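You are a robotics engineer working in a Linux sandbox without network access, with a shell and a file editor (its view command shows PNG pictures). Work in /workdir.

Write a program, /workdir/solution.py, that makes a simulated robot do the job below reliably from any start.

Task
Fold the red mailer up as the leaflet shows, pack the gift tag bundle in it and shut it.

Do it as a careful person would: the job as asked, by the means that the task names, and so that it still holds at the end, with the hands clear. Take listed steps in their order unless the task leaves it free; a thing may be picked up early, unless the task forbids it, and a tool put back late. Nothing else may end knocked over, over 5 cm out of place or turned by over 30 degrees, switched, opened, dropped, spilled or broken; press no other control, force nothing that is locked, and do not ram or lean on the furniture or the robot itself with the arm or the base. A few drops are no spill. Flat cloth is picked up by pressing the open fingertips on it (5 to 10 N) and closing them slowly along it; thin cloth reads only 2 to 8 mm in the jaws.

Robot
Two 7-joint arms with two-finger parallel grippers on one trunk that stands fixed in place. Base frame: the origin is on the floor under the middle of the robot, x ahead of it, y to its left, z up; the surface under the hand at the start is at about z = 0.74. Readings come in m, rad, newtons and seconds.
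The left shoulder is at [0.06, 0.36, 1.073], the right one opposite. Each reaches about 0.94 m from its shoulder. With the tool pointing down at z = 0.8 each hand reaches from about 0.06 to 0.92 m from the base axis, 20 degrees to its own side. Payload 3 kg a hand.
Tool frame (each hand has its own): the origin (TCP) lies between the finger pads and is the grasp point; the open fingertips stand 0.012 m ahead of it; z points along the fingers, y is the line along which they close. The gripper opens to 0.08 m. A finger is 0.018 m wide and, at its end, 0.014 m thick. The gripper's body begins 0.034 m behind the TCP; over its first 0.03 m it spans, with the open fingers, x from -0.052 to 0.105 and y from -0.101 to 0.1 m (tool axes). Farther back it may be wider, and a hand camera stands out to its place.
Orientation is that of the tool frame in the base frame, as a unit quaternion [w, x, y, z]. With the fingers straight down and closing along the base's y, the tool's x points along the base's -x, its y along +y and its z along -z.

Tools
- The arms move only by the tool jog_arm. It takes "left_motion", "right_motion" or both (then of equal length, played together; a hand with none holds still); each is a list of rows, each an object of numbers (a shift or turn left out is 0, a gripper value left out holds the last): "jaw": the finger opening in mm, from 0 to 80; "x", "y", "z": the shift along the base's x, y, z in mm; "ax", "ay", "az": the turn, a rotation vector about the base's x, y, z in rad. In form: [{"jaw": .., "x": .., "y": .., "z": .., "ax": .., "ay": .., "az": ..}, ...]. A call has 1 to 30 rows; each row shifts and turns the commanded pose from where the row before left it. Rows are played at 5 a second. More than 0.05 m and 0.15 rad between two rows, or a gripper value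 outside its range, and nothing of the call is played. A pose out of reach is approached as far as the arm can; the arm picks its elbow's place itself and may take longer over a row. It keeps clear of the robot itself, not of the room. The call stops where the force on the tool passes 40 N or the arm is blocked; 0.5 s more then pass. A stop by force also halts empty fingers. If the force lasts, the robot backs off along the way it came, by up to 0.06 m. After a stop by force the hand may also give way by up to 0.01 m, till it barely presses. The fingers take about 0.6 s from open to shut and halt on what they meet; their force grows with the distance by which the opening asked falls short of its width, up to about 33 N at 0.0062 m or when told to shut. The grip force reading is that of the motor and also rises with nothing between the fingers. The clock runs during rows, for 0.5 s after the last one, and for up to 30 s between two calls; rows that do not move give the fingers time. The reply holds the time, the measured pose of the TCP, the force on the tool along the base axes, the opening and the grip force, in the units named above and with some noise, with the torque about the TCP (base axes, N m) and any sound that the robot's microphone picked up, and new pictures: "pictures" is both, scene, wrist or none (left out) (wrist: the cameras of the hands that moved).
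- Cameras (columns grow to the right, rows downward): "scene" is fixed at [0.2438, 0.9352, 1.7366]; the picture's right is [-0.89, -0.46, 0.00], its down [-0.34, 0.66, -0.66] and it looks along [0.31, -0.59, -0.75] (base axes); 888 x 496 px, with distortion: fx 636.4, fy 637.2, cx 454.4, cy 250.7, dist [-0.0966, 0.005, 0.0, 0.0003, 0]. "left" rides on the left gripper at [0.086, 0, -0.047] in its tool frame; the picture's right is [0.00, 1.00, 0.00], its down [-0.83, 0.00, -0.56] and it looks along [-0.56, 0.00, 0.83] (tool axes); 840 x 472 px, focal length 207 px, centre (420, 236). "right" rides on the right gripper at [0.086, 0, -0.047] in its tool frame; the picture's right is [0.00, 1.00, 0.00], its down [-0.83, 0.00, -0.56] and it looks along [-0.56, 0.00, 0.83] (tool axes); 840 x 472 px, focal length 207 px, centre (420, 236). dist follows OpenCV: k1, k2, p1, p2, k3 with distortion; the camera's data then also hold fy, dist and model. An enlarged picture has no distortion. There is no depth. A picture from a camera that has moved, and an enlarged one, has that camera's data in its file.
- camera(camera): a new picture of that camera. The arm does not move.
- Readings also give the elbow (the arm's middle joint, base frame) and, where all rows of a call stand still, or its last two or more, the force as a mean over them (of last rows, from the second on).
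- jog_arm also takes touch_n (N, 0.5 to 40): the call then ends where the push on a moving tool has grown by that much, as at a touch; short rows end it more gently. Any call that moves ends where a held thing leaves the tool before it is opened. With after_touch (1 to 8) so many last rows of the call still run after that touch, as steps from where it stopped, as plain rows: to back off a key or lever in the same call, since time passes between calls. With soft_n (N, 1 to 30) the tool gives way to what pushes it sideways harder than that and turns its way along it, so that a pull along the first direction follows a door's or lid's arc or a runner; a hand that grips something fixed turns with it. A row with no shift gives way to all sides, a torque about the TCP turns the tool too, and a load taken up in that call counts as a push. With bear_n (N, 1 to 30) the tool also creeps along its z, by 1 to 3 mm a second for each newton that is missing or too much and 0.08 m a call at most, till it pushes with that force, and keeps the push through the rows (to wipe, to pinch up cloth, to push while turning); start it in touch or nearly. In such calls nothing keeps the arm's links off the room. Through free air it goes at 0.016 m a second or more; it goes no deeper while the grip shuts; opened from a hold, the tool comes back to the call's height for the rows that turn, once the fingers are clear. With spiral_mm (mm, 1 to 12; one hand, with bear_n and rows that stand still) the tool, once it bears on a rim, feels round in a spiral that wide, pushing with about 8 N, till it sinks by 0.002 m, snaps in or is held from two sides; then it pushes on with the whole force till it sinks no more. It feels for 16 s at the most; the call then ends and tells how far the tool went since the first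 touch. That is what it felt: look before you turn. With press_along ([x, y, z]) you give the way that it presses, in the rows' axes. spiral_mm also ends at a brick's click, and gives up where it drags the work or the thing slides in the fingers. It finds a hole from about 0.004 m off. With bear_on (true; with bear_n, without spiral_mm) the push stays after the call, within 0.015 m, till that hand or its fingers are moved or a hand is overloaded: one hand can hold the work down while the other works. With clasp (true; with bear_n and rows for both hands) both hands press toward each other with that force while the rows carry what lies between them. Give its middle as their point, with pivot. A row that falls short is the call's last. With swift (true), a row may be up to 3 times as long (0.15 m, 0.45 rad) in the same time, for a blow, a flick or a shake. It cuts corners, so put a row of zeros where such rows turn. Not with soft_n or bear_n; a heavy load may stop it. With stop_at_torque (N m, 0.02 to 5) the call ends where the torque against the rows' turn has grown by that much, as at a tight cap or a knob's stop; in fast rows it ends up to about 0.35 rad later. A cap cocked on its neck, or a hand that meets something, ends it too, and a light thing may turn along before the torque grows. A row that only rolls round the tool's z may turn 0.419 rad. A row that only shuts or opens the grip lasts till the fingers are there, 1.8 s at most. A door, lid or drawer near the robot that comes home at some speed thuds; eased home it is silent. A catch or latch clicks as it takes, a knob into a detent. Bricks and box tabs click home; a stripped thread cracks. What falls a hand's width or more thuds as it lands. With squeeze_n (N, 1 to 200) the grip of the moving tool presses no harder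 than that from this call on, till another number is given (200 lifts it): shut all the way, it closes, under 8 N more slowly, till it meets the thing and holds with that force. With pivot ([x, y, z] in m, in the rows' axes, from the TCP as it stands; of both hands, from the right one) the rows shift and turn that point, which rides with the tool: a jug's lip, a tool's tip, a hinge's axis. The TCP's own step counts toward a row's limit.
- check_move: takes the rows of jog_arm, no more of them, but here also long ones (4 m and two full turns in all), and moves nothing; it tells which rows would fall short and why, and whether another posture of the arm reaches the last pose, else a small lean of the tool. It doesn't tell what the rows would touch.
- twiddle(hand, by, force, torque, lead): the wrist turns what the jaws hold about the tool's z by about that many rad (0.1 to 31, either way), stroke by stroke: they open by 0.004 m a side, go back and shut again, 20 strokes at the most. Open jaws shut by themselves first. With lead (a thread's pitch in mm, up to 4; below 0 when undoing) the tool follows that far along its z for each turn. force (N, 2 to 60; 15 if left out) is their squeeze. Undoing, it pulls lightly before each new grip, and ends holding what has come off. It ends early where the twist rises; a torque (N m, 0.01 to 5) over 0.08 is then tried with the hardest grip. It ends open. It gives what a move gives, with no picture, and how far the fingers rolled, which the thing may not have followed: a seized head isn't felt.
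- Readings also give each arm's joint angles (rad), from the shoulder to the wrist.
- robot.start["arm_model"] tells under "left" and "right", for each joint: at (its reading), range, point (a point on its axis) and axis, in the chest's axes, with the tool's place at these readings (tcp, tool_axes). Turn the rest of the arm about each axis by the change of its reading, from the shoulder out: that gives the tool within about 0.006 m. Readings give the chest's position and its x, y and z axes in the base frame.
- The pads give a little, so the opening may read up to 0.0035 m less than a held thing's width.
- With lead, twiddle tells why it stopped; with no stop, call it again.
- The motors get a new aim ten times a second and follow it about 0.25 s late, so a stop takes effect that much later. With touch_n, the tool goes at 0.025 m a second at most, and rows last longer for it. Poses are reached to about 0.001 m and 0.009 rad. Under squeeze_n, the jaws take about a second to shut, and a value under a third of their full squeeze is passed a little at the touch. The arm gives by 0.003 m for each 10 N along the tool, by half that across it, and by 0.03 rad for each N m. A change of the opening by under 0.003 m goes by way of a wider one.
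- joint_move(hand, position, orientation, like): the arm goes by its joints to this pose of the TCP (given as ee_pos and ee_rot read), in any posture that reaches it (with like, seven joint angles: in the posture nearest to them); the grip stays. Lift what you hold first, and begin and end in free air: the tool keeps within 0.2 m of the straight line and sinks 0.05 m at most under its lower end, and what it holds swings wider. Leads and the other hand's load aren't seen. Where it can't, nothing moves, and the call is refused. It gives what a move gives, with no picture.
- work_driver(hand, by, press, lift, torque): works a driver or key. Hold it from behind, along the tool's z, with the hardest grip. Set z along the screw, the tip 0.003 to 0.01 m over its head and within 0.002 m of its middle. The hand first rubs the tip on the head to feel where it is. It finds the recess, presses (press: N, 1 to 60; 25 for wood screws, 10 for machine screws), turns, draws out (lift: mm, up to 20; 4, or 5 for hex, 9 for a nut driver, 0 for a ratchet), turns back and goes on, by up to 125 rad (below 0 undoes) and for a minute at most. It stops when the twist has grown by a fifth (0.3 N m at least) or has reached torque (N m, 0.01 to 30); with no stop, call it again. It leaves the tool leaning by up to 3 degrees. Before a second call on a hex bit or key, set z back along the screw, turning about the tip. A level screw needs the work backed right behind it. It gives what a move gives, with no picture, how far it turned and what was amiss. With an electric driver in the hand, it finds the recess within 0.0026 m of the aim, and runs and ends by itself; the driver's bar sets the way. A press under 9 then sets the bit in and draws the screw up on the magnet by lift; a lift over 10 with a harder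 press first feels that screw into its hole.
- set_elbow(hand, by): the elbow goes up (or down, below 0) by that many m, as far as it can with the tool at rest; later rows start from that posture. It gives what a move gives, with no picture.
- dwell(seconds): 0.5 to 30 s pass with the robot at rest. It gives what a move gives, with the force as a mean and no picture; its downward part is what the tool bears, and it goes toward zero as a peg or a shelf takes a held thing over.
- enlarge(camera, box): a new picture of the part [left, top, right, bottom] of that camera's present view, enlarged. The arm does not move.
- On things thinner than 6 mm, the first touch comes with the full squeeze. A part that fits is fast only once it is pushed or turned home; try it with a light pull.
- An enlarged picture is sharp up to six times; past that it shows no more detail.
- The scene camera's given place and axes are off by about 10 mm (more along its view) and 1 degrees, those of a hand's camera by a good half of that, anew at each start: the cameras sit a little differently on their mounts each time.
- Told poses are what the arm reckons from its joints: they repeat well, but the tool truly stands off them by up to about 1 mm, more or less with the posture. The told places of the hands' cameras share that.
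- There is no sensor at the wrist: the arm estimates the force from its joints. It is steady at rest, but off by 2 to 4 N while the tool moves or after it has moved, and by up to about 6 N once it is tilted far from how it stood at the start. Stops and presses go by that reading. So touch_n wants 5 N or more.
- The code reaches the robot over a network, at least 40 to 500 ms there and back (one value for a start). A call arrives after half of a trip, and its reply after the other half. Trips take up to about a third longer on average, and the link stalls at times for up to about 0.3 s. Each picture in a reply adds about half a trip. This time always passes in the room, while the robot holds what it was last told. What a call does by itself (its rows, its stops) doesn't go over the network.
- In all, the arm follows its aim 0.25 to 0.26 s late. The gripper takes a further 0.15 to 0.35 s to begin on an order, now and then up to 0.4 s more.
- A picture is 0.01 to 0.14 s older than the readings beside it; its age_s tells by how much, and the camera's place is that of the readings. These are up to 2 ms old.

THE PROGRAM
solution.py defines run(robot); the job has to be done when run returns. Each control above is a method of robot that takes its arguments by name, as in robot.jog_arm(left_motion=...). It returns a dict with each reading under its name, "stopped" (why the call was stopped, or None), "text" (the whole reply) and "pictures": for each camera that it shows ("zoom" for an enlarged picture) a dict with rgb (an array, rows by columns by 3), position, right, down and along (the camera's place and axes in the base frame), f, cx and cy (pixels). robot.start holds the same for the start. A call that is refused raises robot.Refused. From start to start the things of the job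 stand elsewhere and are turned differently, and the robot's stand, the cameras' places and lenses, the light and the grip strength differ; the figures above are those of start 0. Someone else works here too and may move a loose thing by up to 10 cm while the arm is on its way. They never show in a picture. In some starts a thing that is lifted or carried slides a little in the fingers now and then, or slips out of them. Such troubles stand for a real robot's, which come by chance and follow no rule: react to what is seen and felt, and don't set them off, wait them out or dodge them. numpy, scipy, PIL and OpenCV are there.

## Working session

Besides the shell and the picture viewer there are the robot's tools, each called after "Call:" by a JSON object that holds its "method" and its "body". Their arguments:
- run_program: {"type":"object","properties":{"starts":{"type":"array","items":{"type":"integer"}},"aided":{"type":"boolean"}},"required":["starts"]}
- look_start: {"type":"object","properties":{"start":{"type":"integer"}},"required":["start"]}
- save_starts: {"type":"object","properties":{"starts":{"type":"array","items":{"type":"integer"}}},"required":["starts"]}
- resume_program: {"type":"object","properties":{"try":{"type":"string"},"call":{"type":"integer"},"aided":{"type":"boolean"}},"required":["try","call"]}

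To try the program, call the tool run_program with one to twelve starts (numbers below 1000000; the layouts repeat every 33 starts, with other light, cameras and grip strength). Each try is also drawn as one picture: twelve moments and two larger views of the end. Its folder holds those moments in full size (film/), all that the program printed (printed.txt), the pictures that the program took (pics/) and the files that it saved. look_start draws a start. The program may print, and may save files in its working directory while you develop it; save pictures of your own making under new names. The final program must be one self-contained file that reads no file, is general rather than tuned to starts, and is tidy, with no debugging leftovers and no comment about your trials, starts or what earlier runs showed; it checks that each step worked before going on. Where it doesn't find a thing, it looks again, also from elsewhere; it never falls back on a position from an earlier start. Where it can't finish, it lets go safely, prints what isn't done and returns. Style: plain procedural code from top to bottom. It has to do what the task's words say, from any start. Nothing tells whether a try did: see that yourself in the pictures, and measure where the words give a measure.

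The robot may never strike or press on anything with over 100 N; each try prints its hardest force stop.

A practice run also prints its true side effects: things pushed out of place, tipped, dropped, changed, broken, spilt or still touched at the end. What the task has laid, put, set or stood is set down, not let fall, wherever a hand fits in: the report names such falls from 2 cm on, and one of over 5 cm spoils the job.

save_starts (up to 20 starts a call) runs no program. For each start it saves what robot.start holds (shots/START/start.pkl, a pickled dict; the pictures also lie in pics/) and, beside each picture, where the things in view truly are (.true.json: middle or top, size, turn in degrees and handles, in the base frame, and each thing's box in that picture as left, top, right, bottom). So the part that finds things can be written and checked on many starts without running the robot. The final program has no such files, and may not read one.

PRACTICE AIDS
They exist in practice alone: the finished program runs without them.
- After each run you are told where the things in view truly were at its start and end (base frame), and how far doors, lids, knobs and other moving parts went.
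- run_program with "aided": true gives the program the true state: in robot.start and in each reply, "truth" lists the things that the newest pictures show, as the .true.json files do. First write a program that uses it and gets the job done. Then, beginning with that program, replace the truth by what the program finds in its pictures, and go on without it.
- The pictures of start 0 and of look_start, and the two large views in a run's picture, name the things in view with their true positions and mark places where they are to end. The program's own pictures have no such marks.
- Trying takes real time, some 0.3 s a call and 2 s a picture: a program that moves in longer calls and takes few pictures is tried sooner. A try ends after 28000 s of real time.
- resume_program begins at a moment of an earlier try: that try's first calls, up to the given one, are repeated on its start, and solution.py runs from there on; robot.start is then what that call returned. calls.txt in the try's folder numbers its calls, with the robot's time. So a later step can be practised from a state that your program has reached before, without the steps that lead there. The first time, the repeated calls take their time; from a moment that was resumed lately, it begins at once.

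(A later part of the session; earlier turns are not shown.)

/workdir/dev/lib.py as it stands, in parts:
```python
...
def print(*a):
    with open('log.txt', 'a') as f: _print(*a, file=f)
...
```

View /tmp/m2.png

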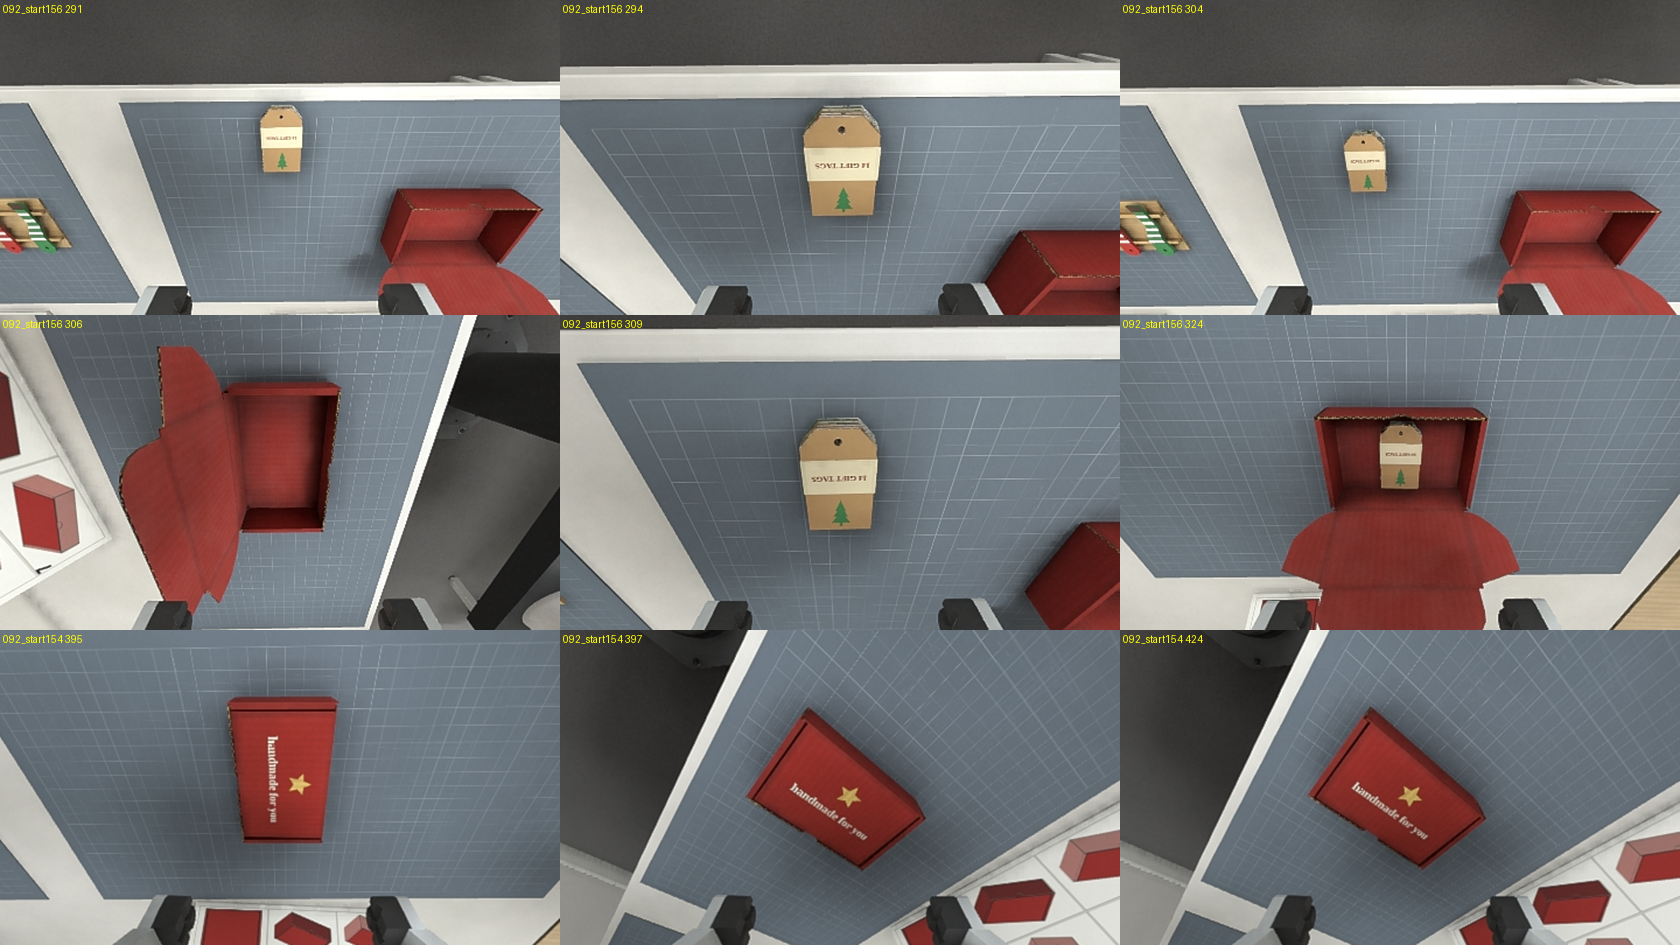

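```bash
cd /workdir && cmp solution.py dev/solution_092.py && cat > solution.py <<'E'
def run(robot):
    s = robot.start
    print('stopped:', s.get('stopped'), '| width', s['right_width'], '| pos', s['right_ee_pos'])
    print(s['text'][:600])
E
```

```text
(no output)
```

Call:
{"method": "resume_program", "body": {"try": "092_start156", "call": 252}}

```text
start 156: the program ran to its end; ended at 582 s after 0 calls; force stops 0; side effects: tag bundle is still touched; picture: runs/094_start156/film.png
truly, at the start (base frame, m): red mailer middle [0.675, 0.006, 0.741], turned 16.0 degrees; gift tag bundle middle [0.714, -0.203, 0.751], turned 148.0 degrees; red mailer inside top [0.674, 0.01, 0.742], turned 16.0 degrees; red mailer left lid wing middle [0.539, 0.132, 0.741], turned to 0.0 degrees (shut 90.0, open 0.0); red mailer tuck flap middle [0.612, 0.228, 0.741], turned to -0.0 degrees (shut 90.0, open 0.0); red mailer lid middle [0.632, 0.156, 0.741], turned to -0.0 degrees (shut 90.0, open 0.0); red mailer left back ear middle [0.552, 0.051, 0.741], turned to 0.0 degrees (shut 90.0, open 0.0); red mailer back wall middle [0.653, 0.082, 0.741], turned to -0.0 degrees (shut 90.0, open 0.0); red mailer right lid wing middle [0.724, 0.185, 0.741], turned to 0.0 degrees (shut 90.0, open 0.0); red mailer left outer wall middle [0.569, -0.024, 0.741], turned to -0.0 degrees (shut 90.0, open 0.0); red mailer left wall top middle [0.542, -0.032, 0.741], turned to 0.0 degrees (shut 90.0, open 0.0); red mailer left front ear middle [0.594, -0.097, 0.741], turned to -0.0 degrees (shut 90.0, open 0.0); red mailer right back ear middle [0.756, 0.11, 0.741], turned to 0.0 degrees (shut 90.0, open 0.0); red mailer left inner wall middle [0.516, -0.039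, 0.741], turned to 0.0 degrees (shut 90.0, open 0.0); red mailer right outer wall middle [0.782, 0.037, 0.741], turned to -0.0 degrees (shut 90.0, open 0.0); red mailer front wall middle [0.697, -0.069, 0.741], turned to 0.0 degrees (shut 90.0, open 0.0)
truly, at the end (base frame, m): red mailer middle [0.642, 0.013, 0.741], turned -91.0 degrees; gift tag bundle middle [0.534, -0.292, 0.751], turned -178.0 degrees; red mailer inside top [0.646, 0.013, 0.742], turned -91.0 degrees; red mailer right front ear middle [0.611, -0.07, 0.765], turned to 89.5 degrees (shut 90.0, open 0.0); red mailer right outer wall middle [0.641, -0.073, 0.766], turned to 89.4 degrees (shut 90.0, open 0.0); red mailer right wall top middle [0.641, -0.071, 0.791], turned to 90.7 degrees (shut 90.0, open 0.0); red mailer right inner wall middle [0.641, -0.068, 0.766], turned to 88.6 degrees (shut 90.0, open 0.0); red mailer right back ear middle [0.674, -0.071, 0.766], turned to 89.4 degrees (shut 90.0, open 0.0); red mailer right lid wing middle [0.709, -0.084, 0.844], turned to -0.3 degrees (shut 90.0, open 0.0); red mailer front wall middle [0.589, 0.014, 0.766], turned to 89.6 degrees (shut 90.0, open 0.0); brush tree middle [0.662, 0.685, 0.78], turned -90.0 degrees; lamp post middle [0.567, 0.705, 0.778], turned -90.0 degrees; red mailer back wall middle [0.698, 0.012, 0.766], turned to 85.3 degrees (shut 90.0, open 0.0); brush tree middle [0.747, 0.675, 0.78], turned -90.0 degrees; red mailer lid middle [0.709, 0.012, 0.842], turned to -5.7 degrees (shut 90.0, open 0.0); red mailer left front ear middle [0.613, 0.097, 0.765], turned to 89.5 degrees (shut 90.0, open 0.0)
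truly, parts that move: red mailer left lid wing turns from 90 (shut) to 0 (open) degrees: 0 at the start, 0 to 0.2 on the way, 0.2 at the end; red mailer tuck flap turns from 90 (shut) to 0 (open) degrees: -0 at the start, -0.2 to 1.2 on the way, 0.6 at the end; red mailer lid turns from 90 (shut) to 0 (open) degrees: -0 at the start, -43 to 7.3 on the way, -5.7 at the end; red mailer left back ear turns from 90 (shut) to 0 (open) degrees: 0 at the start, -27.6 to 150.5 on the way, 89.4 at the end; red mailer back wall turns from 90 (shut) to 0 (open) degrees: -0 at the start, -0.1 to 152.9 on the way, 85.3 at the end; red mailer right lid wing turns from 90 (shut) to 0 (open) degrees: 0 at the start, -0.3 to 0.3 on the way, -0.3 at the end; red mailer left outer wall turns from 90 (shut) to 0 (open) degrees: -0 at the start, -0 to 90.5 on the way, 89.4 at the end; red mailer left wall top turns from 90 (shut) to 0 (open) degrees: 0 at the start, -0.1 to 88.9 on the way, 88.9 at the end
stopped: None | width 0.0797 | pos [0.5106, -0.2449, 0.7743]
t: 581.5
left_ee_pos: [0.6092, 0.5194, 1.0229]
left_ee_rot: [0.001, 0.385, 0.923, 0.0]
left_wrist_force: [3.6, -0.4, 0.5]
left_wrist_torque: [0.18, 0.31, -0.1]
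left_width: 0.0699
left_grip_force: 0.0
left_joint angles: [-0.251, 0.119, -0.033, 2.047, 0.007, 0.976, -1.079]
left_elbow: [0.1748, 0.3921, 1.377]
right_ee_pos: [0.5106, -0.2449, 0.7743]
right_ee_rot: [0.036, 0.0, 0.999, -0.002]
right_wrist_force: [-1.5, -0.6, 3.0]
right_wrist_torque: [0.23, -0.2, -0.06]
right_width: 0.0797
right_grip_force: 0.0
right_joint angles: [0.211, 0.401, 0.016, 2.52, -0.168, 0.154, 0.391]
right_elbow: [0.2549,
```

Call:
{"method": "resume_program", "body": {"try": "092_start156", "call": 253}}

```text
start 156: the program ran to its end; ended at 584 s after 0 calls; force stops 0; side effects: tag bundle is still touched; picture: runs/095_start156/film.png
truly, at the start (base frame, m): red mailer middle [0.675, 0.006, 0.741], turned 16.0 degrees; gift tag bundle middle [0.714, -0.203, 0.751], turned 148.0 degrees; red mailer inside top [0.674, 0.01, 0.742], turned 16.0 degrees; red mailer left lid wing middle [0.539, 0.132, 0.741], turned to 0.0 degrees (shut 90.0, open 0.0); red mailer tuck flap middle [0.612, 0.228, 0.741], turned to -0.0 degrees (shut 90.0, open 0.0); red mailer lid middle [0.632, 0.156, 0.741], turned to -0.0 degrees (shut 90.0, open 0.0); red mailer left back ear middle [0.552, 0.051, 0.741], turned to 0.0 degrees (shut 90.0, open 0.0); red mailer back wall middle [0.653, 0.082, 0.741], turned to -0.0 degrees (shut 90.0, open 0.0); red mailer right lid wing middle [0.724, 0.185, 0.741], turned to 0.0 degrees (shut 90.0, open 0.0); red mailer left outer wall middle [0.569, -0.024, 0.741], turned to -0.0 degrees (shut 90.0, open 0.0); red mailer left wall top middle [0.542, -0.032, 0.741], turned to 0.0 degrees (shut 90.0, open 0.0); red mailer left front ear middle [0.594, -0.097, 0.741], turned to -0.0 degrees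 (shut 90.0, open 0.0); red mailer right back ear middle [0.756, 0.11, 0.741], turned to 0.0 degrees (shut 90.0, open 0.0); red mailer left inner wall middle [0.516, -0.039, 0.741], turned to 0.0 degrees (shut 90.0, open 0.0); red mailer right outer wall middle [0.782, 0.037, 0.741], turned to -0.0 degrees (shut 90.0, open 0.0); red mailer front wall middle [0.697, -0.069, 0.741], turned to 0.0 degrees (shut 90.0, open 0.0)
truly, at the end (base frame, m): red mailer middle [0.642, 0.013, 0.741], turned -91.0 degrees; gift tag bundle middle [0.534, -0.29, 0.751], turned -179.0 degrees; red mailer inside top [0.646, 0.013, 0.742], turned -91.0 degrees; red mailer right front ear middle [0.611, -0.07, 0.765], turned to 89.5 degrees (shut 90.0, open 0.0); red mailer right outer wall middle [0.641, -0.073, 0.766], turned to 89.4 degrees (shut 90.0, open 0.0); red mailer right wall top middle [0.641, -0.071, 0.791], turned to 90.7 degrees (shut 90.0, open 0.0); red mailer right inner wall middle [0.641, -0.068, 0.766], turned to 88.6 degrees (shut 90.0, open 0.0); red mailer right lid wing middle [0.709, -0.084, 0.844], turned to -0.3 degrees (shut 90.0, open 0.0); red mailer front wall middle [0.589, 0.014, 0.766], turned to 89.6 degrees (shut 90.0, open 0.0); brush tree middle [0.662, 0.685, 0.78], turned -90.0 degrees; lamp post middle [0.567, 0.705, 0.778], turned -90.0 degrees; red mailer back wall middle [0.698, 0.012, 0.766], turned to 85.3 degrees (shut 90.0, open 0.0); brush tree middle [0.747, 0.675, 0.78], turned -90.0 degrees; red mailer lid middle [0.709, 0.012, 0.842], turned to -5.7 degrees (shut 90.0, open 0.0); red mailer tuck flap middle [0.723, 0.012, 0.915], turned to 0.6 degrees (shut 90.0, open 0.0); red mailer left inner wall middle [0.643, 0.094, 0.767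], turned to 90.3 degrees (shut 90.0, open 0.0)
truly, parts that move: red mailer left lid wing turns from 90 (shut) to 0 (open) degrees: 0 at the start, 0 to 0 on the way, 0 at the end; red mailer tuck flap turns from 90 (shut) to 0 (open) degrees: -0 at the start, -0 to 0.6 on the way, 0.6 at the end; red mailer lid turns from 90 (shut) to 0 (open) degrees: -0 at the start, -5.7 to -0 on the way, -5.7 at the end; red mailer left back ear turns from 90 (shut) to 0 (open) degrees: 0 at the start, 0 to 0 on the way, 0 at the end; red mailer back wall turns from 90 (shut) to 0 (open) degrees: -0 at the start, -0 to 85.3 on the way, 85.3 at the end; red mailer right lid wing turns from 90 (shut) to 0 (open) degrees: 0 at the start, -0.3 to 0 on the way, -0.3 at the end; red mailer left outer wall turns from 90 (shut) to 0 (open) degrees: -0 at the start, -0 to -0 on the way, -0 at the end; red mailer left wall top turns from 90 (shut) to 0 (open) degrees: 0 at the start, 0 to 0 on the way, 0 at the end
stopped: None | width 0.0699 | pos [0.5104, -0.2449, 0.7742]
t: 583.5
left_ee_pos: [0.6092, 0.5194, 1.0225]
left_ee_rot: [0.001, 0.385, 0.923, -0.001]
left_wrist_force: [3.9, -0.4, 1.3]
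left_mean force: [3.54, -0.47, 1.24]
left_wrist_torque: [0.17, 0.33, -0.07]
left_width: 0.0699
left_grip_force: 0.0
left_joint angles: [-0.251, 0.12, -0.033, 2.047, 0.007, 0.976, -1.079]
left_elbow: [0.1752, 0.392, 1.377]
right_ee_pos: [0.5104, -0.2449, 0.7742]
right_ee_rot: [0.036, 0.0, 0.999, -0.003]
right_wrist_force: [-0.5, -1.5, 4.4]
right_mean force: [-1.4, -1.24, 4.89]
right_wrist_torque: [0.12, -0.1, -0.02]
right_width: 0.0699
right_grip_force: 0.5
right_joint an
```

```bash
cd /workdir && cp dev/solution_092.py solution.py && cmp solution.py dev/solution_092.py && echo restored
```

```text
restored
```

```bash
cd /workdir && cmp solution.py dev/solution_092.py && echo final && ls runs | sed 's/.*start//' | sort -n | uniq | awk '$1>=179' | tr '\n' ' '; echo; ls shots | sort -n | awk '$1>=179' | tr '\n' ' '
```

```text
final
181 
```

Call:
{"method": "run_program", "body": {"starts": [179,180,182,183,184,185,186,187,188,189,190,191]}}

```text
start 179: the program ran to its end; ended at 749 s after 298 calls; force stops 0; side effects: none; picture: runs/096_start179/film.png
truly, at the start (base frame, m): red mailer middle [0.534, 0.185, 0.741], turned -87.0 degrees; gift tag bundle middle [0.668, -0.098, 0.751], turned -52.0 degrees; red mailer inside top [0.538, 0.185, 0.742], turned -87.0 degrees; red mailer left inner wall middle [0.526, 0.35, 0.741], turned to 0.0 degrees (shut 90.0, open 0.0); red mailer left wall top middle [0.527, 0.323, 0.741], turned to 0.0 degrees (shut 90.0, open 0.0); red mailer left outer wall middle [0.529, 0.296, 0.741], turned to -0.0 degrees (shut 90.0, open 0.0); red mailer left back ear middle [0.606, 0.295, 0.741], turned to 0.0 degrees (shut 90.0, open 0.0); red mailer left front ear middle [0.452, 0.287, 0.741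], turned to -0.0 degrees (shut 90.0, open 0.0); red mailer left lid wing middle [0.687, 0.289, 0.741], turned to 0.0 degrees (shut 90.0, open 0.0); red mailer back wall middle [0.613, 0.189, 0.741], turned to -0.0 degrees (shut 90.0, open 0.0); red mailer front wall middle [0.456, 0.181, 0.741], turned to 0.0 degrees (shut 90.0, open 0.0); red mailer lid middle [0.69, 0.193, 0.741], turned to -0.0 degrees (shut 90.0, open 0.0); red mailer right inner wall middle [0.542, 0.02, 0.741], turned to 0.0 degrees (shut 90.0, open 0.0); red mailer right wall top middle [0.541, 0.047, 0.741], turned to 0.0 degrees (shut 90.0, open 0.0); red mailer tuck flap middle [0.764, 0.196, 0.741], turned to -0.0 degrees (shut 90.0, open 0.0); red mailer right back ear middle [0.616, 0.082, 0.741], turned to 0.0 degrees (shut 90.0, open 0.0)
truly, at the end (base frame, m): red mailer middle [0.562, 0.016, 0.741], turned 0.0 degrees; gift tag bundle middle [0.561, 0.017, 0.753], turned 91.0 degrees; red mailer inside top [0.562, 0.02, 0.742], turned 0.0 degrees; reindeer hind leg middle [0.602, -0.49, 0.754], turned -90.0 degrees; reindeer foreleg middle [0.602, -0.547, 0.754], turned -90.0 degrees; ribbed rest middle [0.602, -0.575, 0.746], turned 0.0 degrees; red mailer front wall middle [0.562, -0.038, 0.766], turned to 89.7 degrees (shut 90.0, open 0.0); red mailer tuck flap middle [0.562, -0.036, 0.765], turned to 87.9 degrees (shut 90.0, open 0.0); brush tree middle [0.612, 0.835, 0.78], turned -90.0 degrees; red mailer right front ear middle [0.645, -0.014, 0.765], turned to 89.5 degrees (shut 90.0, open 0.0); brush tree middle [0.697, 0.825, 0.78], turned -90.0 degrees; red mailer right wall top middle [0.645, 0.016, 0.791], turned to 88.2 degrees (shut 90.0, open 0.0); red mailer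 lid middle [0.562, 0.016, 0.789], turned to 91.5 degrees (shut 90.0, open 0.0); red mailer right lid wing middle [0.636, 0.015, 0.771], turned to 100.5 degrees (shut 90.0, open 0.0); lamp post middle [0.517, 0.855, 0.778], turned -90.0 degrees; red mailer right inner wall middle [0.642, 0.016, 0.767], turned to 91.0 degrees (shut 90.0, open 0.0)
truly, parts that move: red mailer left inner wall turns from 90 (shut) to 0 (open) degrees: 0 at the start, 0 to 105.5 on the way, 90.2 at the end; red mailer left wall top turns from 90 (shut) to 0 (open) degrees: 0 at the start, 0 to 100.2 on the way, 89 at the end; red mailer left outer wall turns from 90 (shut) to 0 (open) degrees: -0 at the start, -0 to 90.4 on the way, 89.5 at the end; red mailer left back ear turns from 90 (shut) to 0 (open) degrees: 0 at the start, -32.8 to 152.3 on the way, 89.5 at the end; red mailer left front ear turns from 90 (shut) to 0 (open) degrees: -0 at the start, -71.8 to 158.6 on the way, 89.5 at the end; red mailer left lid wing turns from 90 (shut) to 0 (open) degrees: 0 at the start, 0 to 172 on the way, 100.3 at the end; red mailer back wall turns from 90 (shut) to 0 (open) degrees: -0 at the start, -0.2 to 154.2 on the way, 90.8 at the end; red mailer front wall turns from 90 (shut) to 0 (open) degrees: 0 at the start, -0.3 to 161.3 on the way, 89.7 at the end
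The mailer is folded, packed and shut.

start 180: the program ran to its end; ended at 841 s after 317 calls; force stops 1, the hardest at 40 N; side effects: none; picture: runs/096_start180/film.png
truly, at the start (base frame, m): red mailer middle [0.595, 0.052, 0.741], turned -17.0 degrees; gift tag bundle middle [0.664, -0.204, 0.751], turned 82.0 degrees; red mailer inside top [0.596, 0.056, 0.742], turned -17.0 degrees; red mailer front wall middle [0.572, -0.023, 0.741], turned to 0.0 degrees (shut 90.0, open 0.0); red mailer lid middle [0.64, 0.201, 0.741], turned to -0.0 degrees (shut 90.0, open 0.0); red mailer left lid wing middle [0.549, 0.231, 0.741], turned to 0.0 degrees (shut 90.0, open 0.0); red mailer back wall middle [0.618, 0.127, 0.741], turned to -0.0 degrees (shut 90.0, open 0.0); red mailer left back ear middle [0.515, 0.157, 0.741], turned to 0.0 degrees (shut 90.0, open 0.0); red mailer tuck flap middle [0.662, 0.272, 0.741], turned to -0.0 degrees (shut 90.0, open 0.0); red mailer left front ear middle [0.471, 0.009, 0.741], turned to -0.0 degrees (shut 90.0, open 0.0); red mailer right front ear middle [0.675, -0.053, 0.741], turned to -0.0 degrees (shut 90.0, open 0.0); red mailer right lid wing middle [0.733, 0.175, 0.741], turned to 0.0 degrees (shut 90.0, open 0.0); red mailer left outer wall middle [0.489, 0.084, 0.741], turned to -0.0 degrees (shut 90.0, open 0.0); red mailer right back ear middle [0.719, 0.095, 0.741], turned to 0.0 degrees (shut 90.0, open 0.0); red mailer left wall top middle [0.463, 0.092, 0.741], turned to 0.0 degrees (shut 90.0, open 0.0); red mailer left inner wall middle [0.437, 0.1, 0.741], turned to 0.0 degrees (shut 90.0, open 0.0)
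truly, at the end (base frame, m): red mailer middle [0.559, 0.017, 0.741], turned 0.0 degrees; gift tag bundle middle [0.559, 0.02, 0.753], turned 90.0 degrees; red mailer inside top [0.559, 0.021, 0.742], turned 0.0 degrees; brush tree middle [0.612, 0.735, 0.78], turned -90.0 degrees; brush tree middle [0.697, 0.725, 0.78], turned -90.0 degrees; lamp post middle [0.517, 0.755, 0.778], turned -90.0 degrees; red mailer front wall middle [0.559, -0.037, 0.766], turned to 89.3 degrees (shut 90.0, open 0.0); red mailer tuck flap middle [0.559, -0.035, 0.765], turned to 88.3 degrees (shut 90.0, open 0.0); red mailer right front ear middle [0.643, -0.014, 0.765], turned to 89.5 degrees (shut 90.0, open 0.0); red mailer right wall top middle [0.643, 0.017, 0.791], turned to 88.7 degrees (shut 90.0, open 0.0); red mailer lid middle [0.559, 0.017, 0.789], turned to 91.1 degrees (shut 90.0, open 0.0); red mailer right lid wing middle [0.633, 0.015, 0.771], turned to 100.9 degrees (shut 90.0, open 0.0); red mailer right inner wall middle [0.64, 0.017, 0.767], turned to 90.4 degrees (shut 90.0, open 0.0); red mailer right outer wall middle [0.645, 0.017, 0.766], turned to 89.5 degrees (shut 90.0, open 0.0); little snowman middle [0.497, 0.845, 0.77], turned -90.0 degrees; red mailer left front ear middle [0.475, -0.014, 0.765], turned to 89.5 degrees (shut 90.0, open 0.0)
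truly, parts that move: red mailer front wall turns from 90 (shut) to 0 (open) degrees: 0 at the start, 0 to 161.1 on the way, 89.3 at the end; red mailer lid turns from 90 (shut) to 0 (open) degrees: -0 at the start, -41.8 to 91.1 on the way, 91.1 at the end; red mailer left lid wing turns from 90 (shut) to 0 (open) degrees: 0 at the start, 0 to 172 on the way, 100.8 at the end; red mailer back wall turns from 90 (shut) to 0 (open) degrees: -0 at the start, -0.2 to 153.2 on the way, 91.1 at the end; red mailer left back ear turns from 90 (shut) to 0 (open) degrees: 0 at the start, -28.5 to 147.7 on the way, 89.5 at the end; red mailer tuck flap turns from 90 (shut) to 0 (open) degrees: -0 at the start, -0.8 to 108.8 on the way, 88.3 at the end; red mailer left front ear turns from 90 (shut) to 0 (open) degrees: -0 at the start, -71.6 to 163.7 on the way, 89.5 at the end; red mailer right front ear turns from 90 (shut) to 0 (open) degrees: -0 at the start, -69.4 to 161.1 on the way, 89.5 at the end
The mailer is folded, packed and shut.

start 182: the program ran to its end; ended at 718 s after 335 calls; force stops 0; side effects: none; picture: runs/096_start182/film.png
truly, at the start (base frame, m): red mailer middle [0.654, 0.069, 0.741], turned -44.0 degrees; gift tag bundle middle [0.831, -0.132, 0.751], turned -99.0 degrees; red mailer inside top [0.657, 0.072, 0.742], turned -44.0 degrees; red mailer left lid wing middle [0.695, 0.249, 0.741], turned to 0.0 degrees (shut 90.0, open 0.0); red mailer left back ear middle [0.631, 0.198, 0.741], turned to 0.0 degrees (shut 90.0, open 0.0); red mailer left inner wall middle [0.535, 0.183, 0.741], turned to 0.0 degrees (shut 90.0, open 0.0); red mailer left wall top middle [0.554, 0.165, 0.741], turned to 0.0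 degrees (shut 90.0, open 0.0); red mailer left outer wall middle [0.574, 0.146, 0.741], turned to -0.0 degrees (shut 90.0, open 0.0); red mailer lid middle [0.762, 0.181, 0.741], turned to -0.0 degrees (shut 90.0, open 0.0); red mailer back wall middle [0.709, 0.125, 0.741], turned to -0.0 degrees (shut 90.0, open 0.0); red mailer tuck flap middle [0.814, 0.234, 0.741], turned to -0.0 degrees (shut 90.0, open 0.0); red mailer left front ear middle [0.524, 0.087, 0.741], turned to -0.0 degrees (shut 90.0, open 0.0); red mailer right front ear middle [0.677, -0.061, 0.741], turned to -0.0 degrees (shut 90.0, open 0.0); red mailer front wall middle [0.6, 0.012, 0.741], turned to 0.0 degrees (shut 90.0, open 0.0); red mailer right lid wing middle [0.833, 0.116, 0.741], turned to 0.0 degrees (shut 90.0, open 0.0); red mailer right back ear middle [0.784, 0.05, 0.741], turned to 0.0 degrees (shut 90.0, open 0.0)
truly, at the end (base frame, m): red mailer middle [0.613, 0.014, 0.741], turned -1.0 degrees; gift tag bundle middle [0.611, 0.018, 0.753], turned -91.0 degrees; red mailer inside top [0.614, 0.018, 0.742], turned -1.0 degrees; reindeer hind leg middle [0.652, -0.54, 0.754], turned -90.0 degrees; brush tree middle [0.662, 0.785, 0.78], turned -90.0 degrees; reindeer foreleg middle [0.652, -0.597, 0.754], turned -90.0 degrees; lamp post middle [0.567, 0.805, 0.778], turned -90.0 degrees; red mailer front wall middle [0.613, -0.039, 0.766], turned to 89.9 degrees (shut 90.0, open 0.0); brush tree middle [0.747, 0.775, 0.78], turned -90.0 degrees; red mailer tuck flap middle [0.613, -0.037, 0.765], turned to 87.7 degrees (shut 90.0, open 0.0); ribbed rest middle [0.652, -0.625, 0.746], turned 0.0 degrees; red mailer right front ear middle [0.697, -0.017, 0.764], turned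 to 89.5 degrees (shut 90.0, open 0.0); red mailer left front ear middle [0.529, -0.015, 0.764], turned to 89.5 degrees (shut 90.0, open 0.0); red mailer lid middle [0.613, 0.015, 0.789], turned to 91.7 degrees (shut 90.0, open 0.0); red mailer right wall top middle [0.697, 0.013, 0.791], turned to 87.4 degrees (shut 90.0, open 0.0); red mailer right lid wing middle [0.688, 0.013, 0.771], turned to 99.3 degrees (shut 90.0, open 0.0)
truly, parts that move: red mailer left lid wing turns from 90 (shut) to 0 (open) degrees: 0 at the start, 0 to 172 on the way, 99 at the end; red mailer left back ear turns from 90 (shut) to 0 (open) degrees: 0 at the start, -30.1 to 148.5 on the way, 89.5 at the end; red mailer left inner wall turns from 90 (shut) to 0 (open) degrees: 0 at the start, 0 to 109.2 on the way, 92.5 at the end; red mailer left wall top turns from 90 (shut) to 0 (open) degrees: 0 at the start, -0.4 to 88.3 on the way, 86.7 at the end; red mailer left outer wall turns from 90 (shut) to 0 (open) degrees: -0 at the start, -0 to 90.4 on the way, 89.5 at the end; red mailer lid turns from 90 (shut) to 0 (open) degrees: -0 at the start, -43 to 91.7 on the way, 91.7 at the end; red mailer back wall turns from 90 (shut) to 0 (open) degrees: -0 at the start, -0.1 to 153.6 on the way, 90.6 at the end; red mailer tuck flap turns from 90 (shut) to 0 (open) degrees: -0 at the start, -0.1 to 112.2 on the way, 87.7 at the end
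The mailer is folded, packed and shut.

start 183: the program ran to its end; ended at 812 s after 330 calls; force stops 0; side effects: none; picture: runs/096_start183/film.png
truly, at the start (base frame, m): red mailer middle [0.67, 0.18, 0.741], turned -34.0 degrees; gift tag bundle middle [0.847, -0.064, 0.751], turned -34.0 degrees; red mailer inside top [0.672, 0.183, 0.742], turned -34.0 degrees; red mailer right front ear middle [0.715, 0.056, 0.741], turned to -0.0 degrees (shut 90.0, open 0.0); red mailer front wall middle [0.626, 0.115, 0.741], turned to 0.0 degrees (shut 90.0, open 0.0); red mailer left inner wall middle [0.533, 0.273, 0.741], turned to 0.0 degrees (shut 90.0, open 0.0); red mailer left wall top middle [0.556, 0.257, 0.741], turned to 0.0 degrees (shut 90.0, open 0.0); red mailer left back ear middle [0.625, 0.303, 0.741], turned to 0.0 degrees (shut 90.0, open 0.0); red mailer left outer wall middle [0.578, 0.242, 0.741], turned to -0.0 degrees (shut 90.0, open 0.0); red mailer right wall top middle [0.784, 0.102, 0.741], turned to 0.0 degrees (shut 90.0, open 0.0); red mailer right outer wall middle [0.762, 0.117, 0.741], turned to -0.0 degrees (shut 90.0, open 0.0); red mailer right inner wall middle [0.806, 0.087, 0.741], turned to 0.0 degrees (shut 90.0, open 0.0); red mailer left lid wing middle [0.68, 0.364, 0.741], turned to 0.0 degrees (shut 90.0, open 0.0); red mailer left front ear middle [0.538, 0.176, 0.741], turned to -0.0 degrees (shut 90.0, open 0.0); red mailer back wall middle [0.714, 0.245, 0.741], turned to -0.0 degrees (shut 90.0, open 0.0); red mailer right back ear middle [0.801, 0.183, 0.741], turned to 0.0 degrees (shut 90.0, open 0.0)
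truly, at the end (base frame, m): red mailer middle [0.661, 0.013, 0.741], turned -1.0 degrees; gift tag bundle middle [0.662, 0.014, 0.753], turned 87.0 degrees; red mailer inside top [0.661, 0.017, 0.742], turned -1.0 degrees; reindeer hind leg middle [0.702, -0.489, 0.754], turned -90.0 degrees; reindeer foreleg middle [0.702, -0.547, 0.754], turned -90.0 degrees; ribbed rest middle [0.702, -0.575, 0.746], turned 0.0 degrees; red mailer front wall middle [0.661, -0.04, 0.766], turned to 89.6 degrees (shut 90.0, open 0.0); reindeer hind leg middle [0.702, -0.603, 0.754], turned -90.0 degrees; red mailer tuck flap middle [0.661, -0.038, 0.765], turned to 88.0 degrees (shut 90.0, open 0.0); red mailer left front ear middle [0.577, -0.016, 0.765], turned to 89.5 degrees (shut 90.0, open 0.0); red mailer lid middle [0.661, 0.014, 0.789], turned to 91.4 degrees (shut 90.0, open 0.0); brush tree middle [0.712, 0.835, 0.78], turned -90.0 degrees; red mailer right front ear middle [0.745, -0.018, 0.765], turned to 89.5 degrees (shut 90.0, open 0.0); red mailer left wall top middle [0.578, 0.014, 0.791], turned to 88.3 degrees (shut 90.0, open 0.0); lamp post middle [0.617, 0.855, 0.778], turned -90.0 degrees; red mailer left lid wing middle [0.587, 0.013, 0.771], turned to 101.0 degrees (shut 90.0, open 0.0)
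truly, parts that move: red mailer right front ear turns from 90 (shut) to 0 (open) degrees: -0 at the start, -71.2 to 161.3 on the way, 89.5 at the end; red mailer front wall turns from 90 (shut) to 0 (open) degrees: 0 at the start, 0 to 161.2 on the way, 89.6 at the end; red mailer left inner wall turns from 90 (shut) to 0 (open) degrees: 0 at the start, 0 to 102.1 on the way, 90.9 at the end; red mailer left wall top turns from 90 (shut) to 0 (open) degrees: 0 at the start, 0 to 93.6 on the way, 88.3 at the end; red mailer left back ear turns from 90 (shut) to 0 (open) degrees: 0 at the start, -27.5 to 149.8 on the way, 89.5 at the end; red mailer left outer wall turns from 90 (shut) to 0 (open) degrees: -0 at the start, -0 to 90.5 on the way, 89.5 at the end; red mailer right wall top turns from 90 (shut) to 0 (open) degrees: 0 at the start, 0 to 100.6 on the way, 88.5 at the end; red mailer right outer wall turns from 90 (shut) to 0 (open) degrees: -0 at the start, -0 to 90.5 on the way, 89.4 at the end
The mailer is folded, packed and shut.

start 184: the program ran to its end; ended at 503 s after 213 calls; force stops 1, the hardest at 40 N; side effects: none; picture: runs/096_start184/film.png
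truly, at the start (base frame, m): red mailer middle [0.594, 0.008, 0.741], turned -14.0 degrees; gift tag bundle middle [0.626, -0.174, 0.751], turned -8.0 degrees; red mailer inside top [0.595, 0.012, 0.742], turned -14.0 degrees; red mailer tuck flap middle [0.652, 0.231, 0.741], turned to -0.0 degrees (shut 90.0, open 0.0); red mailer left lid wing middle [0.541, 0.184, 0.741], turned to 0.0 degrees (shut 90.0, open 0.0); red mailer lid middle [0.633, 0.159, 0.741], turned to -0.0 degrees (shut 90.0, open 0.0); red mailer right lid wing middle [0.726, 0.137, 0.741], turned to 0.0 degrees (shut 90.0, open 0.0); red mailer back wall middle [0.614, 0.084, 0.741], turned to -0.0 degrees (shut 90.0, open 0.0); red mailer left back ear middle [0.51, 0.109, 0.741], turned to 0.0 degrees (shut 90.0, open 0.0); red mailer right back ear middle [0.717, 0.056, 0.741], turned to 0.0 degrees (shut 90.0, open 0.0); red mailer left outer wall middle [0.487, 0.035, 0.741], turned to -0.0 degrees (shut 90.0, open 0.0); red mailer left wall top middle [0.46, 0.042, 0.741], turned to 0.0 degrees (shut 90.0, open 0.0); red mailer left inner wall middle [0.434, 0.049, 0.741], turned to 0.0 degrees (shut 90.0, open 0.0); red mailer right front ear middle [0.678, -0.093, 0.741], turned to -0.0 degrees (shut 90.0, open 0.0); red mailer front wall middle [0.575, -0.068, 0.741], turned to 0.0 degrees (shut 90.0, open 0.0); red mailer right outer wall middle [0.702, -0.02, 0.741], turned to -0.0 degrees (shut 90.0, open 0.0)
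truly, at the end (base frame, m): red mailer middle [0.635, 0.014, 0.741], turned -90.0 degrees; gift tag bundle middle [0.452, -0.244, 0.751], turned 1.0 degrees; red mailer inside top [0.639, 0.014, 0.742], turned -90.0 degrees; brush tree middle [0.612, 0.685, 0.78], turned -90.0 degrees; brush tree middle [0.697, 0.675, 0.78], turned -90.0 degrees; red mailer right lid wing middle [0.724, -0.082, 0.838], turned to 0.2 degrees (shut 90.0, open 0.0); lamp post middle [0.517, 0.705, 0.778], turned -90.0 degrees; red mailer right inner wall middle [0.634, -0.151, 0.741], turned to 0.0 degrees (shut 90.0, open 0.0); red mailer right wall top middle [0.634, -0.124, 0.741], turned to 0.0 degrees (shut 90.0, open 0.0); red mailer right back ear middle [0.671, -0.073, 0.769], turned to 79.0 degrees (shut 90.0, open 0.0); red mailer right outer wall middle [0.635, -0.097, 0.741], turned to 0.1 degrees (shut 90.0, open 0.0); red mailer right front ear middle [0.604, -0.07, 0.765], turned to 87.5 degrees (shut 90.0, open 0.0); red mailer tuck flap middle [0.758, 0.014, 0.902], turned to -0.4 degrees (shut 90.0, open 0.0); little snowman middle [0.497, 0.795, 0.77], turned -90.0 degrees; red mailer lid middle [0.723, 0.014, 0.836], turned to -15.9 degrees (shut 90.0, open 0.0); reindeer hind leg middle [0.602, -0.64, 0.754], turned -90.0 degrees
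truly, parts that move: red mailer tuck flap turns from 90 (shut) to 0 (open) degrees: -0 at the start, -0.4 to 1.1 on the way, -0.4 at the end; red mailer left lid wing turns from 90 (shut) to 0 (open) degrees: 0 at the start, 0 to 0.3 on the way, 0.2 at the end; red mailer lid turns from 90 (shut) to 0 (open) degrees: -0 at the start, -40.4 to 7.4 on the way, -15.9 at the end; red mailer right lid wing turns from 90 (shut) to 0 (open) degrees: 0 at the start, 0 to 0.3 on the way, 0.2 at the end; red mailer back wall turns from 90 (shut) to 0 (open) degrees: -0 at the start, -0.1 to 154.3 on the way, 78.2 at the end; red mailer left back ear turns from 90 (shut) to 0 (open) degrees: 0 at the start, -33 to 149.7 on the way, 79 at the end; red mailer right back ear turns from 90 (shut) to 0 (open) degrees: 0 at the start, -13.3 to 150.4 on the way, 79 at the end; red mailer left outer wall turns from 90 (shut) to 0 (open) degrees: -0 at the start, -0 to 0.3 on the way, 0 at the end
Not done: folding, packing, shutting (the ears are not folded in).

start 185: the program ran to its end; ended at 712 s after 320 calls; force stops 0; side effects: none; picture: runs/096_start185/film.png
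truly, at the start (base frame, m): red mailer middle [0.618, -0.087, 0.741], turned -16.0 degrees; gift tag bundle middle [0.629, -0.283, 0.751], turned -47.0 degrees; red mailer inside top [0.619, -0.083, 0.742], turned -16.0 degrees; red mailer left lid wing middle [0.57, 0.092, 0.741], turned to 0.0 degrees (shut 90.0, open 0.0); red mailer tuck flap middle [0.683, 0.134, 0.741], turned to -0.0 degrees (shut 90.0, open 0.0); red mailer lid middle [0.662, 0.063, 0.741], turned to -0.0 degrees (shut 90.0, open 0.0); red mailer left back ear middle [0.537, 0.017, 0.741], turned to 0.0 degrees (shut 90.0, open 0.0); red mailer back wall middle [0.64, -0.011, 0.741], turned to -0.0 degrees (shut 90.0, open 0.0); red mailer left front ear middle [0.494, -0.13, 0.741], turned to -0.0 degrees (shut 90.0, open 0.0); red mailer left outer wall middle [0.511, -0.055, 0.741], turned to -0.0 degrees (shut 90.0, open 0.0); red mailer left wall top middle [0.485, -0.048, 0.741], turned to 0.0 degrees (shut 90.0, open 0.0); red mailer front wall middle [0.596, -0.162, 0.741], turned to 0.0 degrees (shut 90.0, open 0.0); red mailer right lid wing middle [0.754, 0.038, 0.741], turned to 0.0 degrees (shut 90.0, open 0.0); red mailer left inner wall middle [0.459, -0.04, 0.741], turned to 0.0 degrees (shut 90.0, open 0.0); reindeer hind leg middle [0.602, -0.589, 0.754], turned -90.0 degrees; red mailer right back ear middle [0.742, -0.043, 0.741], turned to 0.0 degrees (shut 90.0, open 0.0)
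truly, at the end (base frame, m): red mailer middle [0.557, 0.015, 0.741], turned 1.0 degrees; gift tag bundle middle [0.559, 0.018, 0.753], turned 90.0 degrees; red mailer inside top [0.557, 0.019, 0.742], turned 1.0 degrees; brush tree middle [0.612, 0.735, 0.78], turned -90.0 degrees; brush tree middle [0.697, 0.725, 0.78], turned -90.0 degrees; lamp post middle [0.517, 0.755, 0.778], turned -90.0 degrees; reindeer hind leg middle [0.602, -0.589, 0.754], turned -90.0 degrees; red mailer front wall middle [0.558, -0.039, 0.766], turned to 89.1 degrees (shut 90.0, open 0.0); red mailer tuck flap middle [0.558, -0.037, 0.765], turned to 88.5 degrees (shut 90.0, open 0.0); red mailer right front ear middle [0.641, -0.014, 0.765], turned to 89.5 degrees (shut 90.0, open 0.0); reindeer foreleg middle [0.602, -0.647, 0.754], turned -90.0 degrees; red mailer right wall top middle [0.64, 0.016, 0.791], turned to 87.9 degrees (shut 90.0, open 0.0); red mailer lid middle [0.557, 0.015, 0.789], turned to 91.0 degrees (shut 90.0, open 0.0); red mailer right lid wing middle [0.631, 0.015, 0.771], turned to 99.0 degrees (shut 90.0, open 0.0); red mailer right inner wall middle [0.638, 0.016, 0.767], turned to 91.4 degrees (shut 90.0, open 0.0); red mailer right outer wall middle [0.643, 0.016, 0.766], turned to 89.5 degrees (shut 90.0, open 0.0)
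truly, parts that move: red mailer left lid wing turns from 90 (shut) to 0 (open) degrees: 0 at the start, 0 to 172 on the way, 100.6 at the end; red mailer tuck flap turns from 90 (shut) to 0 (open) degrees: -0 at the start, -0.9 to 107.2 on the way, 88.5 at the end; red mailer lid turns from 90 (shut) to 0 (open) degrees: -0 at the start, -41.6 to 91 on the way, 91 at the end; red mailer left back ear turns from 90 (shut) to 0 (open) degrees: 0 at the start, -27.5 to 151.7 on the way, 89.5 at the end; red mailer back wall turns from 90 (shut) to 0 (open) degrees: -0 at the start, -0.1 to 152.1 on the way, 91.3 at the end; red mailer left front ear turns from 90 (shut) to 0 (open) degrees: -0 at the start, -65 to 160.7 on the way, 89.5 at the end; red mailer left outer wall turns from 90 (shut) to 0 (open) degrees: -0 at the start, -0 to 90.5 on the way, 89.5 at the end; red mailer left wall top turns from 90 (shut) to 0 (open) degrees: 0 at the start, -0.1 to 99.9 on the way, 89.8 at the end
The mailer is folded, packed and shut.

start 186: the program ran to its end; ended at 802 s after 374 calls; force stops 1, the hardest at 40 N; side effects: none; picture: runs/096_start186/film.png
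truly, at the start (base frame, m): red mailer middle [0.689, 0.185, 0.741], turned -30.0 degrees; gift tag bundle middle [0.765, -0.018, 0.751], turned 25.0 degrees; red mailer inside top [0.691, 0.188, 0.742], turned -30.0 degrees; red mailer left inner wall middle [0.545, 0.266, 0.741], turned to 0.0 degrees (shut 90.0, open 0.0); red mailer left wall top middle [0.569, 0.253, 0.741], turned to 0.0 degrees (shut 90.0, open 0.0); red mailer left back ear middle [0.634, 0.304, 0.741], turned to 0.0 degrees (shut 90.0, open 0.0); red mailer front wall middle [0.65, 0.117, 0.741], turned to 0.0 degrees (shut 90.0, open 0.0); red mailer left outer wall middle [0.592, 0.24, 0.741], turned to -0.0 degrees (shut 90.0, open 0.0); red mailer left front ear middle [0.558, 0.171, 0.741], turned to -0.0 degrees (shut 90.0, open 0.0); red mailer left lid wing middle [0.684, 0.369, 0.741], turned to 0.0 degrees (shut 90.0, open 0.0); red mailer right front ear middle [0.743, 0.065, 0.741], turned to -0.0 degrees (shut 90.0, open 0.0); red mailer back wall middle [0.728, 0.253, 0.741], turned to -0.0 degrees (shut 90.0, open 0.0); red mailer lid middle [0.766, 0.32, 0.741], turned to -0.0 degrees (shut 90.0, open 0.0); red mailer right outer wall middle [0.785, 0.13, 0.741], turned to -0.0 degrees (shut 90.0, open 0.0); red mailer right wall top middle [0.809, 0.116, 0.741], turned to 0.0 degrees (shut 90.0, open 0.0); red mailer tuck flap middle [0.803, 0.384, 0.741], turned to -0.0 degrees (shut 90.0, open 0.0)
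truly, at the end (base frame, m): red mailer middle [0.615, 0.015, 0.741], turned 1.0 degrees; gift tag bundle middle [0.616, 0.022, 0.753], turned 88.0 degrees; red mailer inside top [0.615, 0.019, 0.742], turned 1.0 degrees; reindeer hind leg middle [0.652, -0.44, 0.754], turned -90.0 degrees; reindeer foreleg middle [0.652, -0.497, 0.754], turned -90.0 degrees; ribbed rest middle [0.652, -0.525, 0.746], turned 0.0 degrees; reindeer hind leg middle [0.652, -0.554, 0.754], turned -90.0 degrees; reindeer foreleg middle [0.652, -0.611, 0.754], turned -90.0 degrees; red mailer front wall middle [0.615, -0.038, 0.766], turned to 89.2 degrees (shut 90.0, open 0.0); red mailer tuck flap middle [0.615, -0.036, 0.765], turned to 88.5 degrees (shut 90.0, open 0.0); red mailer right front ear middle [0.699, -0.014, 0.765], turned to 89.5 degrees (shut 90.0, open 0.0); red mailer left front ear middle [0.531, -0.016, 0.765], turned to 89.5 degrees (shut 90.0, open 0.0); red mailer lid middle [0.615, 0.016, 0.789], turned to 91.0 degrees (shut 90.0, open 0.0); red mailer right wall top middle [0.699, 0.016, 0.791], turned to 87.4 degrees (shut 90.0, open 0.0); red mailer left wall top middle [0.531, 0.015, 0.791], turned to 87.9 degrees (shut 90.0, open 0.0); red mailer right lid wing middle [0.689, 0.015, 0.771], turned to 99.7 degrees (shut 90.0, open 0.0)
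truly, parts that move: red mailer left inner wall turns from 90 (shut) to 0 (open) degrees: 0 at the start, 0 to 101.2 on the way, 91.3 at the end; red mailer left wall top turns from 90 (shut) to 0 (open) degrees: 0 at the start, 0 to 90.5 on the way, 87.9 at the end; red mailer left back ear turns from 90 (shut) to 0 (open) degrees: 0 at the start, -28.9 to 150.7 on the way, 89.5 at the end; red mailer front wall turns from 90 (shut) to 0 (open) degrees: 0 at the start, -0.2 to 160.9 on the way, 89.2 at the end; red mailer left outer wall turns from 90 (shut) to 0 (open) degrees: -0 at the start, -0 to 90.4 on the way, 89.5 at the end; red mailer left front ear turns from 90 (shut) to 0 (open) degrees: -0 at the start, -70.6 to 159.6 on the way, 89.5 at the end; red mailer left lid wing turns from 90 (shut) to 0 (open) degrees: 0 at the start, 0 to 172 on the way, 98.8 at the end; red mailer right front ear turns from 90 (shut) to 0 (open) degrees: -0 at the start, -69.7 to 161.3 on the way, 89.5 at the end
The mailer is folded, packed and shut.

start 187: the program ran to its end; ended at 844 s after 378 calls; force stops 10, the hardest at 47 N; side effects: none; picture: runs/096_start187/film.png
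truly, at the start (base frame, m): red mailer middle [0.586, 0.066, 0.741], turned 68.0 degrees; gift tag bundle middle [0.73, -0.16, 0.751], turned -162.0 degrees; red mailer inside top [0.583, 0.068, 0.742], turned 68.0 degrees; red mailer right back ear middle [0.555, 0.194, 0.741], turned to 0.0 degrees (shut 90.0, open 0.0); red mailer right lid wing middle [0.476, 0.215, 0.741], turned to 0.0 degrees (shut 90.0, open 0.0); red mailer right inner wall middle [0.648, 0.219, 0.741], turned to 0.0 degrees (shut 90.0, open 0.0); red mailer right wall top middle [0.638, 0.195, 0.741], turned to 0.0 degrees (shut 90.0, open 0.0); red mailer right outer wall middle [0.628, 0.169, 0.741], turned to -0.0 degrees (shut 90.0, open 0.0); red mailer back wall middle [0.513, 0.096, 0.741], turned to -0.0 degrees (shut 90.0, open 0.0); red mailer lid middle [0.442, 0.125, 0.741], turned to -0.0 degrees (shut 90.0, open 0.0); red mailer left inner wall middle [0.524, -0.087, 0.741], turned to 0.0 degrees (shut 90.0, open 0.0); red mailer right front ear middle [0.698, 0.136, 0.741], turned to -0.0 degrees (shut 90.0, open 0.0); red mailer left wall top middle [0.534, -0.062, 0.741], turned to 0.0 degrees (shut 90.0, open 0.0); red mailer tuck flap middle [0.373, 0.153, 0.741], turned to -0.0 degrees (shut 90.0, open 0.0); red mailer left outer wall middle [0.545, -0.036, 0.741], turned to -0.0 degrees (shut 90.0, open 0.0); red mailer left front ear middle [0.618, -0.061, 0.741], turned to -0.0 degrees (shut 90.0, open 0.0)
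truly, at the end (base frame, m): red mailer middle [0.563, 0.017, 0.741], turned 0.0 degrees; gift tag bundle middle [0.562, 0.02, 0.753], turned -90.0 degrees; red mailer inside top [0.563, 0.021, 0.742], turned 0.0 degrees; reindeer hind leg middle [0.602, -0.54, 0.754], turned -90.0 degrees; brush tree middle [0.612, 0.785, 0.78], turned -90.0 degrees; brush tree middle [0.697, 0.775, 0.78], turned -90.0 degrees; reindeer foreleg middle [0.602, -0.597, 0.754], turned -90.0 degrees; lamp post middle [0.517, 0.805, 0.778], turned -90.0 degrees; red mailer front wall middle [0.563, -0.037, 0.766], turned to 89.3 degrees (shut 90.0, open 0.0); red mailer tuck flap middle [0.563, -0.035, 0.765], turned to 88.4 degrees (shut 90.0, open 0.0); ribbed rest middle [0.602, -0.625, 0.746], turned 0.0 degrees; red mailer right front ear middle [0.646, -0.013, 0.765], turned to 89.5 degrees (shut 90.0, open 0.0); reindeer hind leg middle [0.602, -0.654, 0.754], turned -90.0 degrees; red mailer right wall top middle [0.647, 0.017, 0.791], turned to 87.5 degrees (shut 90.0, open 0.0); red mailer lid middle [0.563, 0.017, 0.789], turned to 91.1 degrees (shut 90.0, open 0.0); red mailer right lid wing middle [0.637, 0.016, 0.771], turned to 99.7 degrees (shut 90.0, open 0.0)
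truly, parts that move: red mailer right back ear turns from 90 (shut) to 0 (open) degrees: 0 at the start, -13.4 to 154 on the way, 89.5 at the end; red mailer right lid wing turns from 90 (shut) to 0 (open) degrees: 0 at the start, 0 to 172 on the way, 99.7 at the end; red mailer right inner wall turns from 90 (shut) to 0 (open) degrees: 0 at the start, 0 to 104.5 on the way, 91.7 at the end; red mailer right wall top turns from 90 (shut) to 0 (open) degrees: 0 at the start, -0.6 to 102.6 on the way, 87.5 at the end; red mailer right outer wall turns from 90 (shut) to 0 (open) degrees: -0 at the start, -0.1 to 90.4 on the way, 89.4 at the end; red mailer back wall turns from 90 (shut) to 0 (open) degrees: -0 at the start, -0.2 to 154.1 on the way, 91.1 at the end; red mailer lid turns from 90 (shut) to 0 (open) degrees: -0 at the start, -42.2 to 91.1 on the way, 91.1 at the end; red mailer left inner wall turns from 90 (shut) to 0 (open) degrees: 0 at the start, -0.1 to 109 on the way, 91.3 at the end
The mailer is folded, packed and shut.

start 188: the program ran to its end; ended at 787 s after 313 calls; force stops 0; side effects: none; picture: runs/096_start188/film.png
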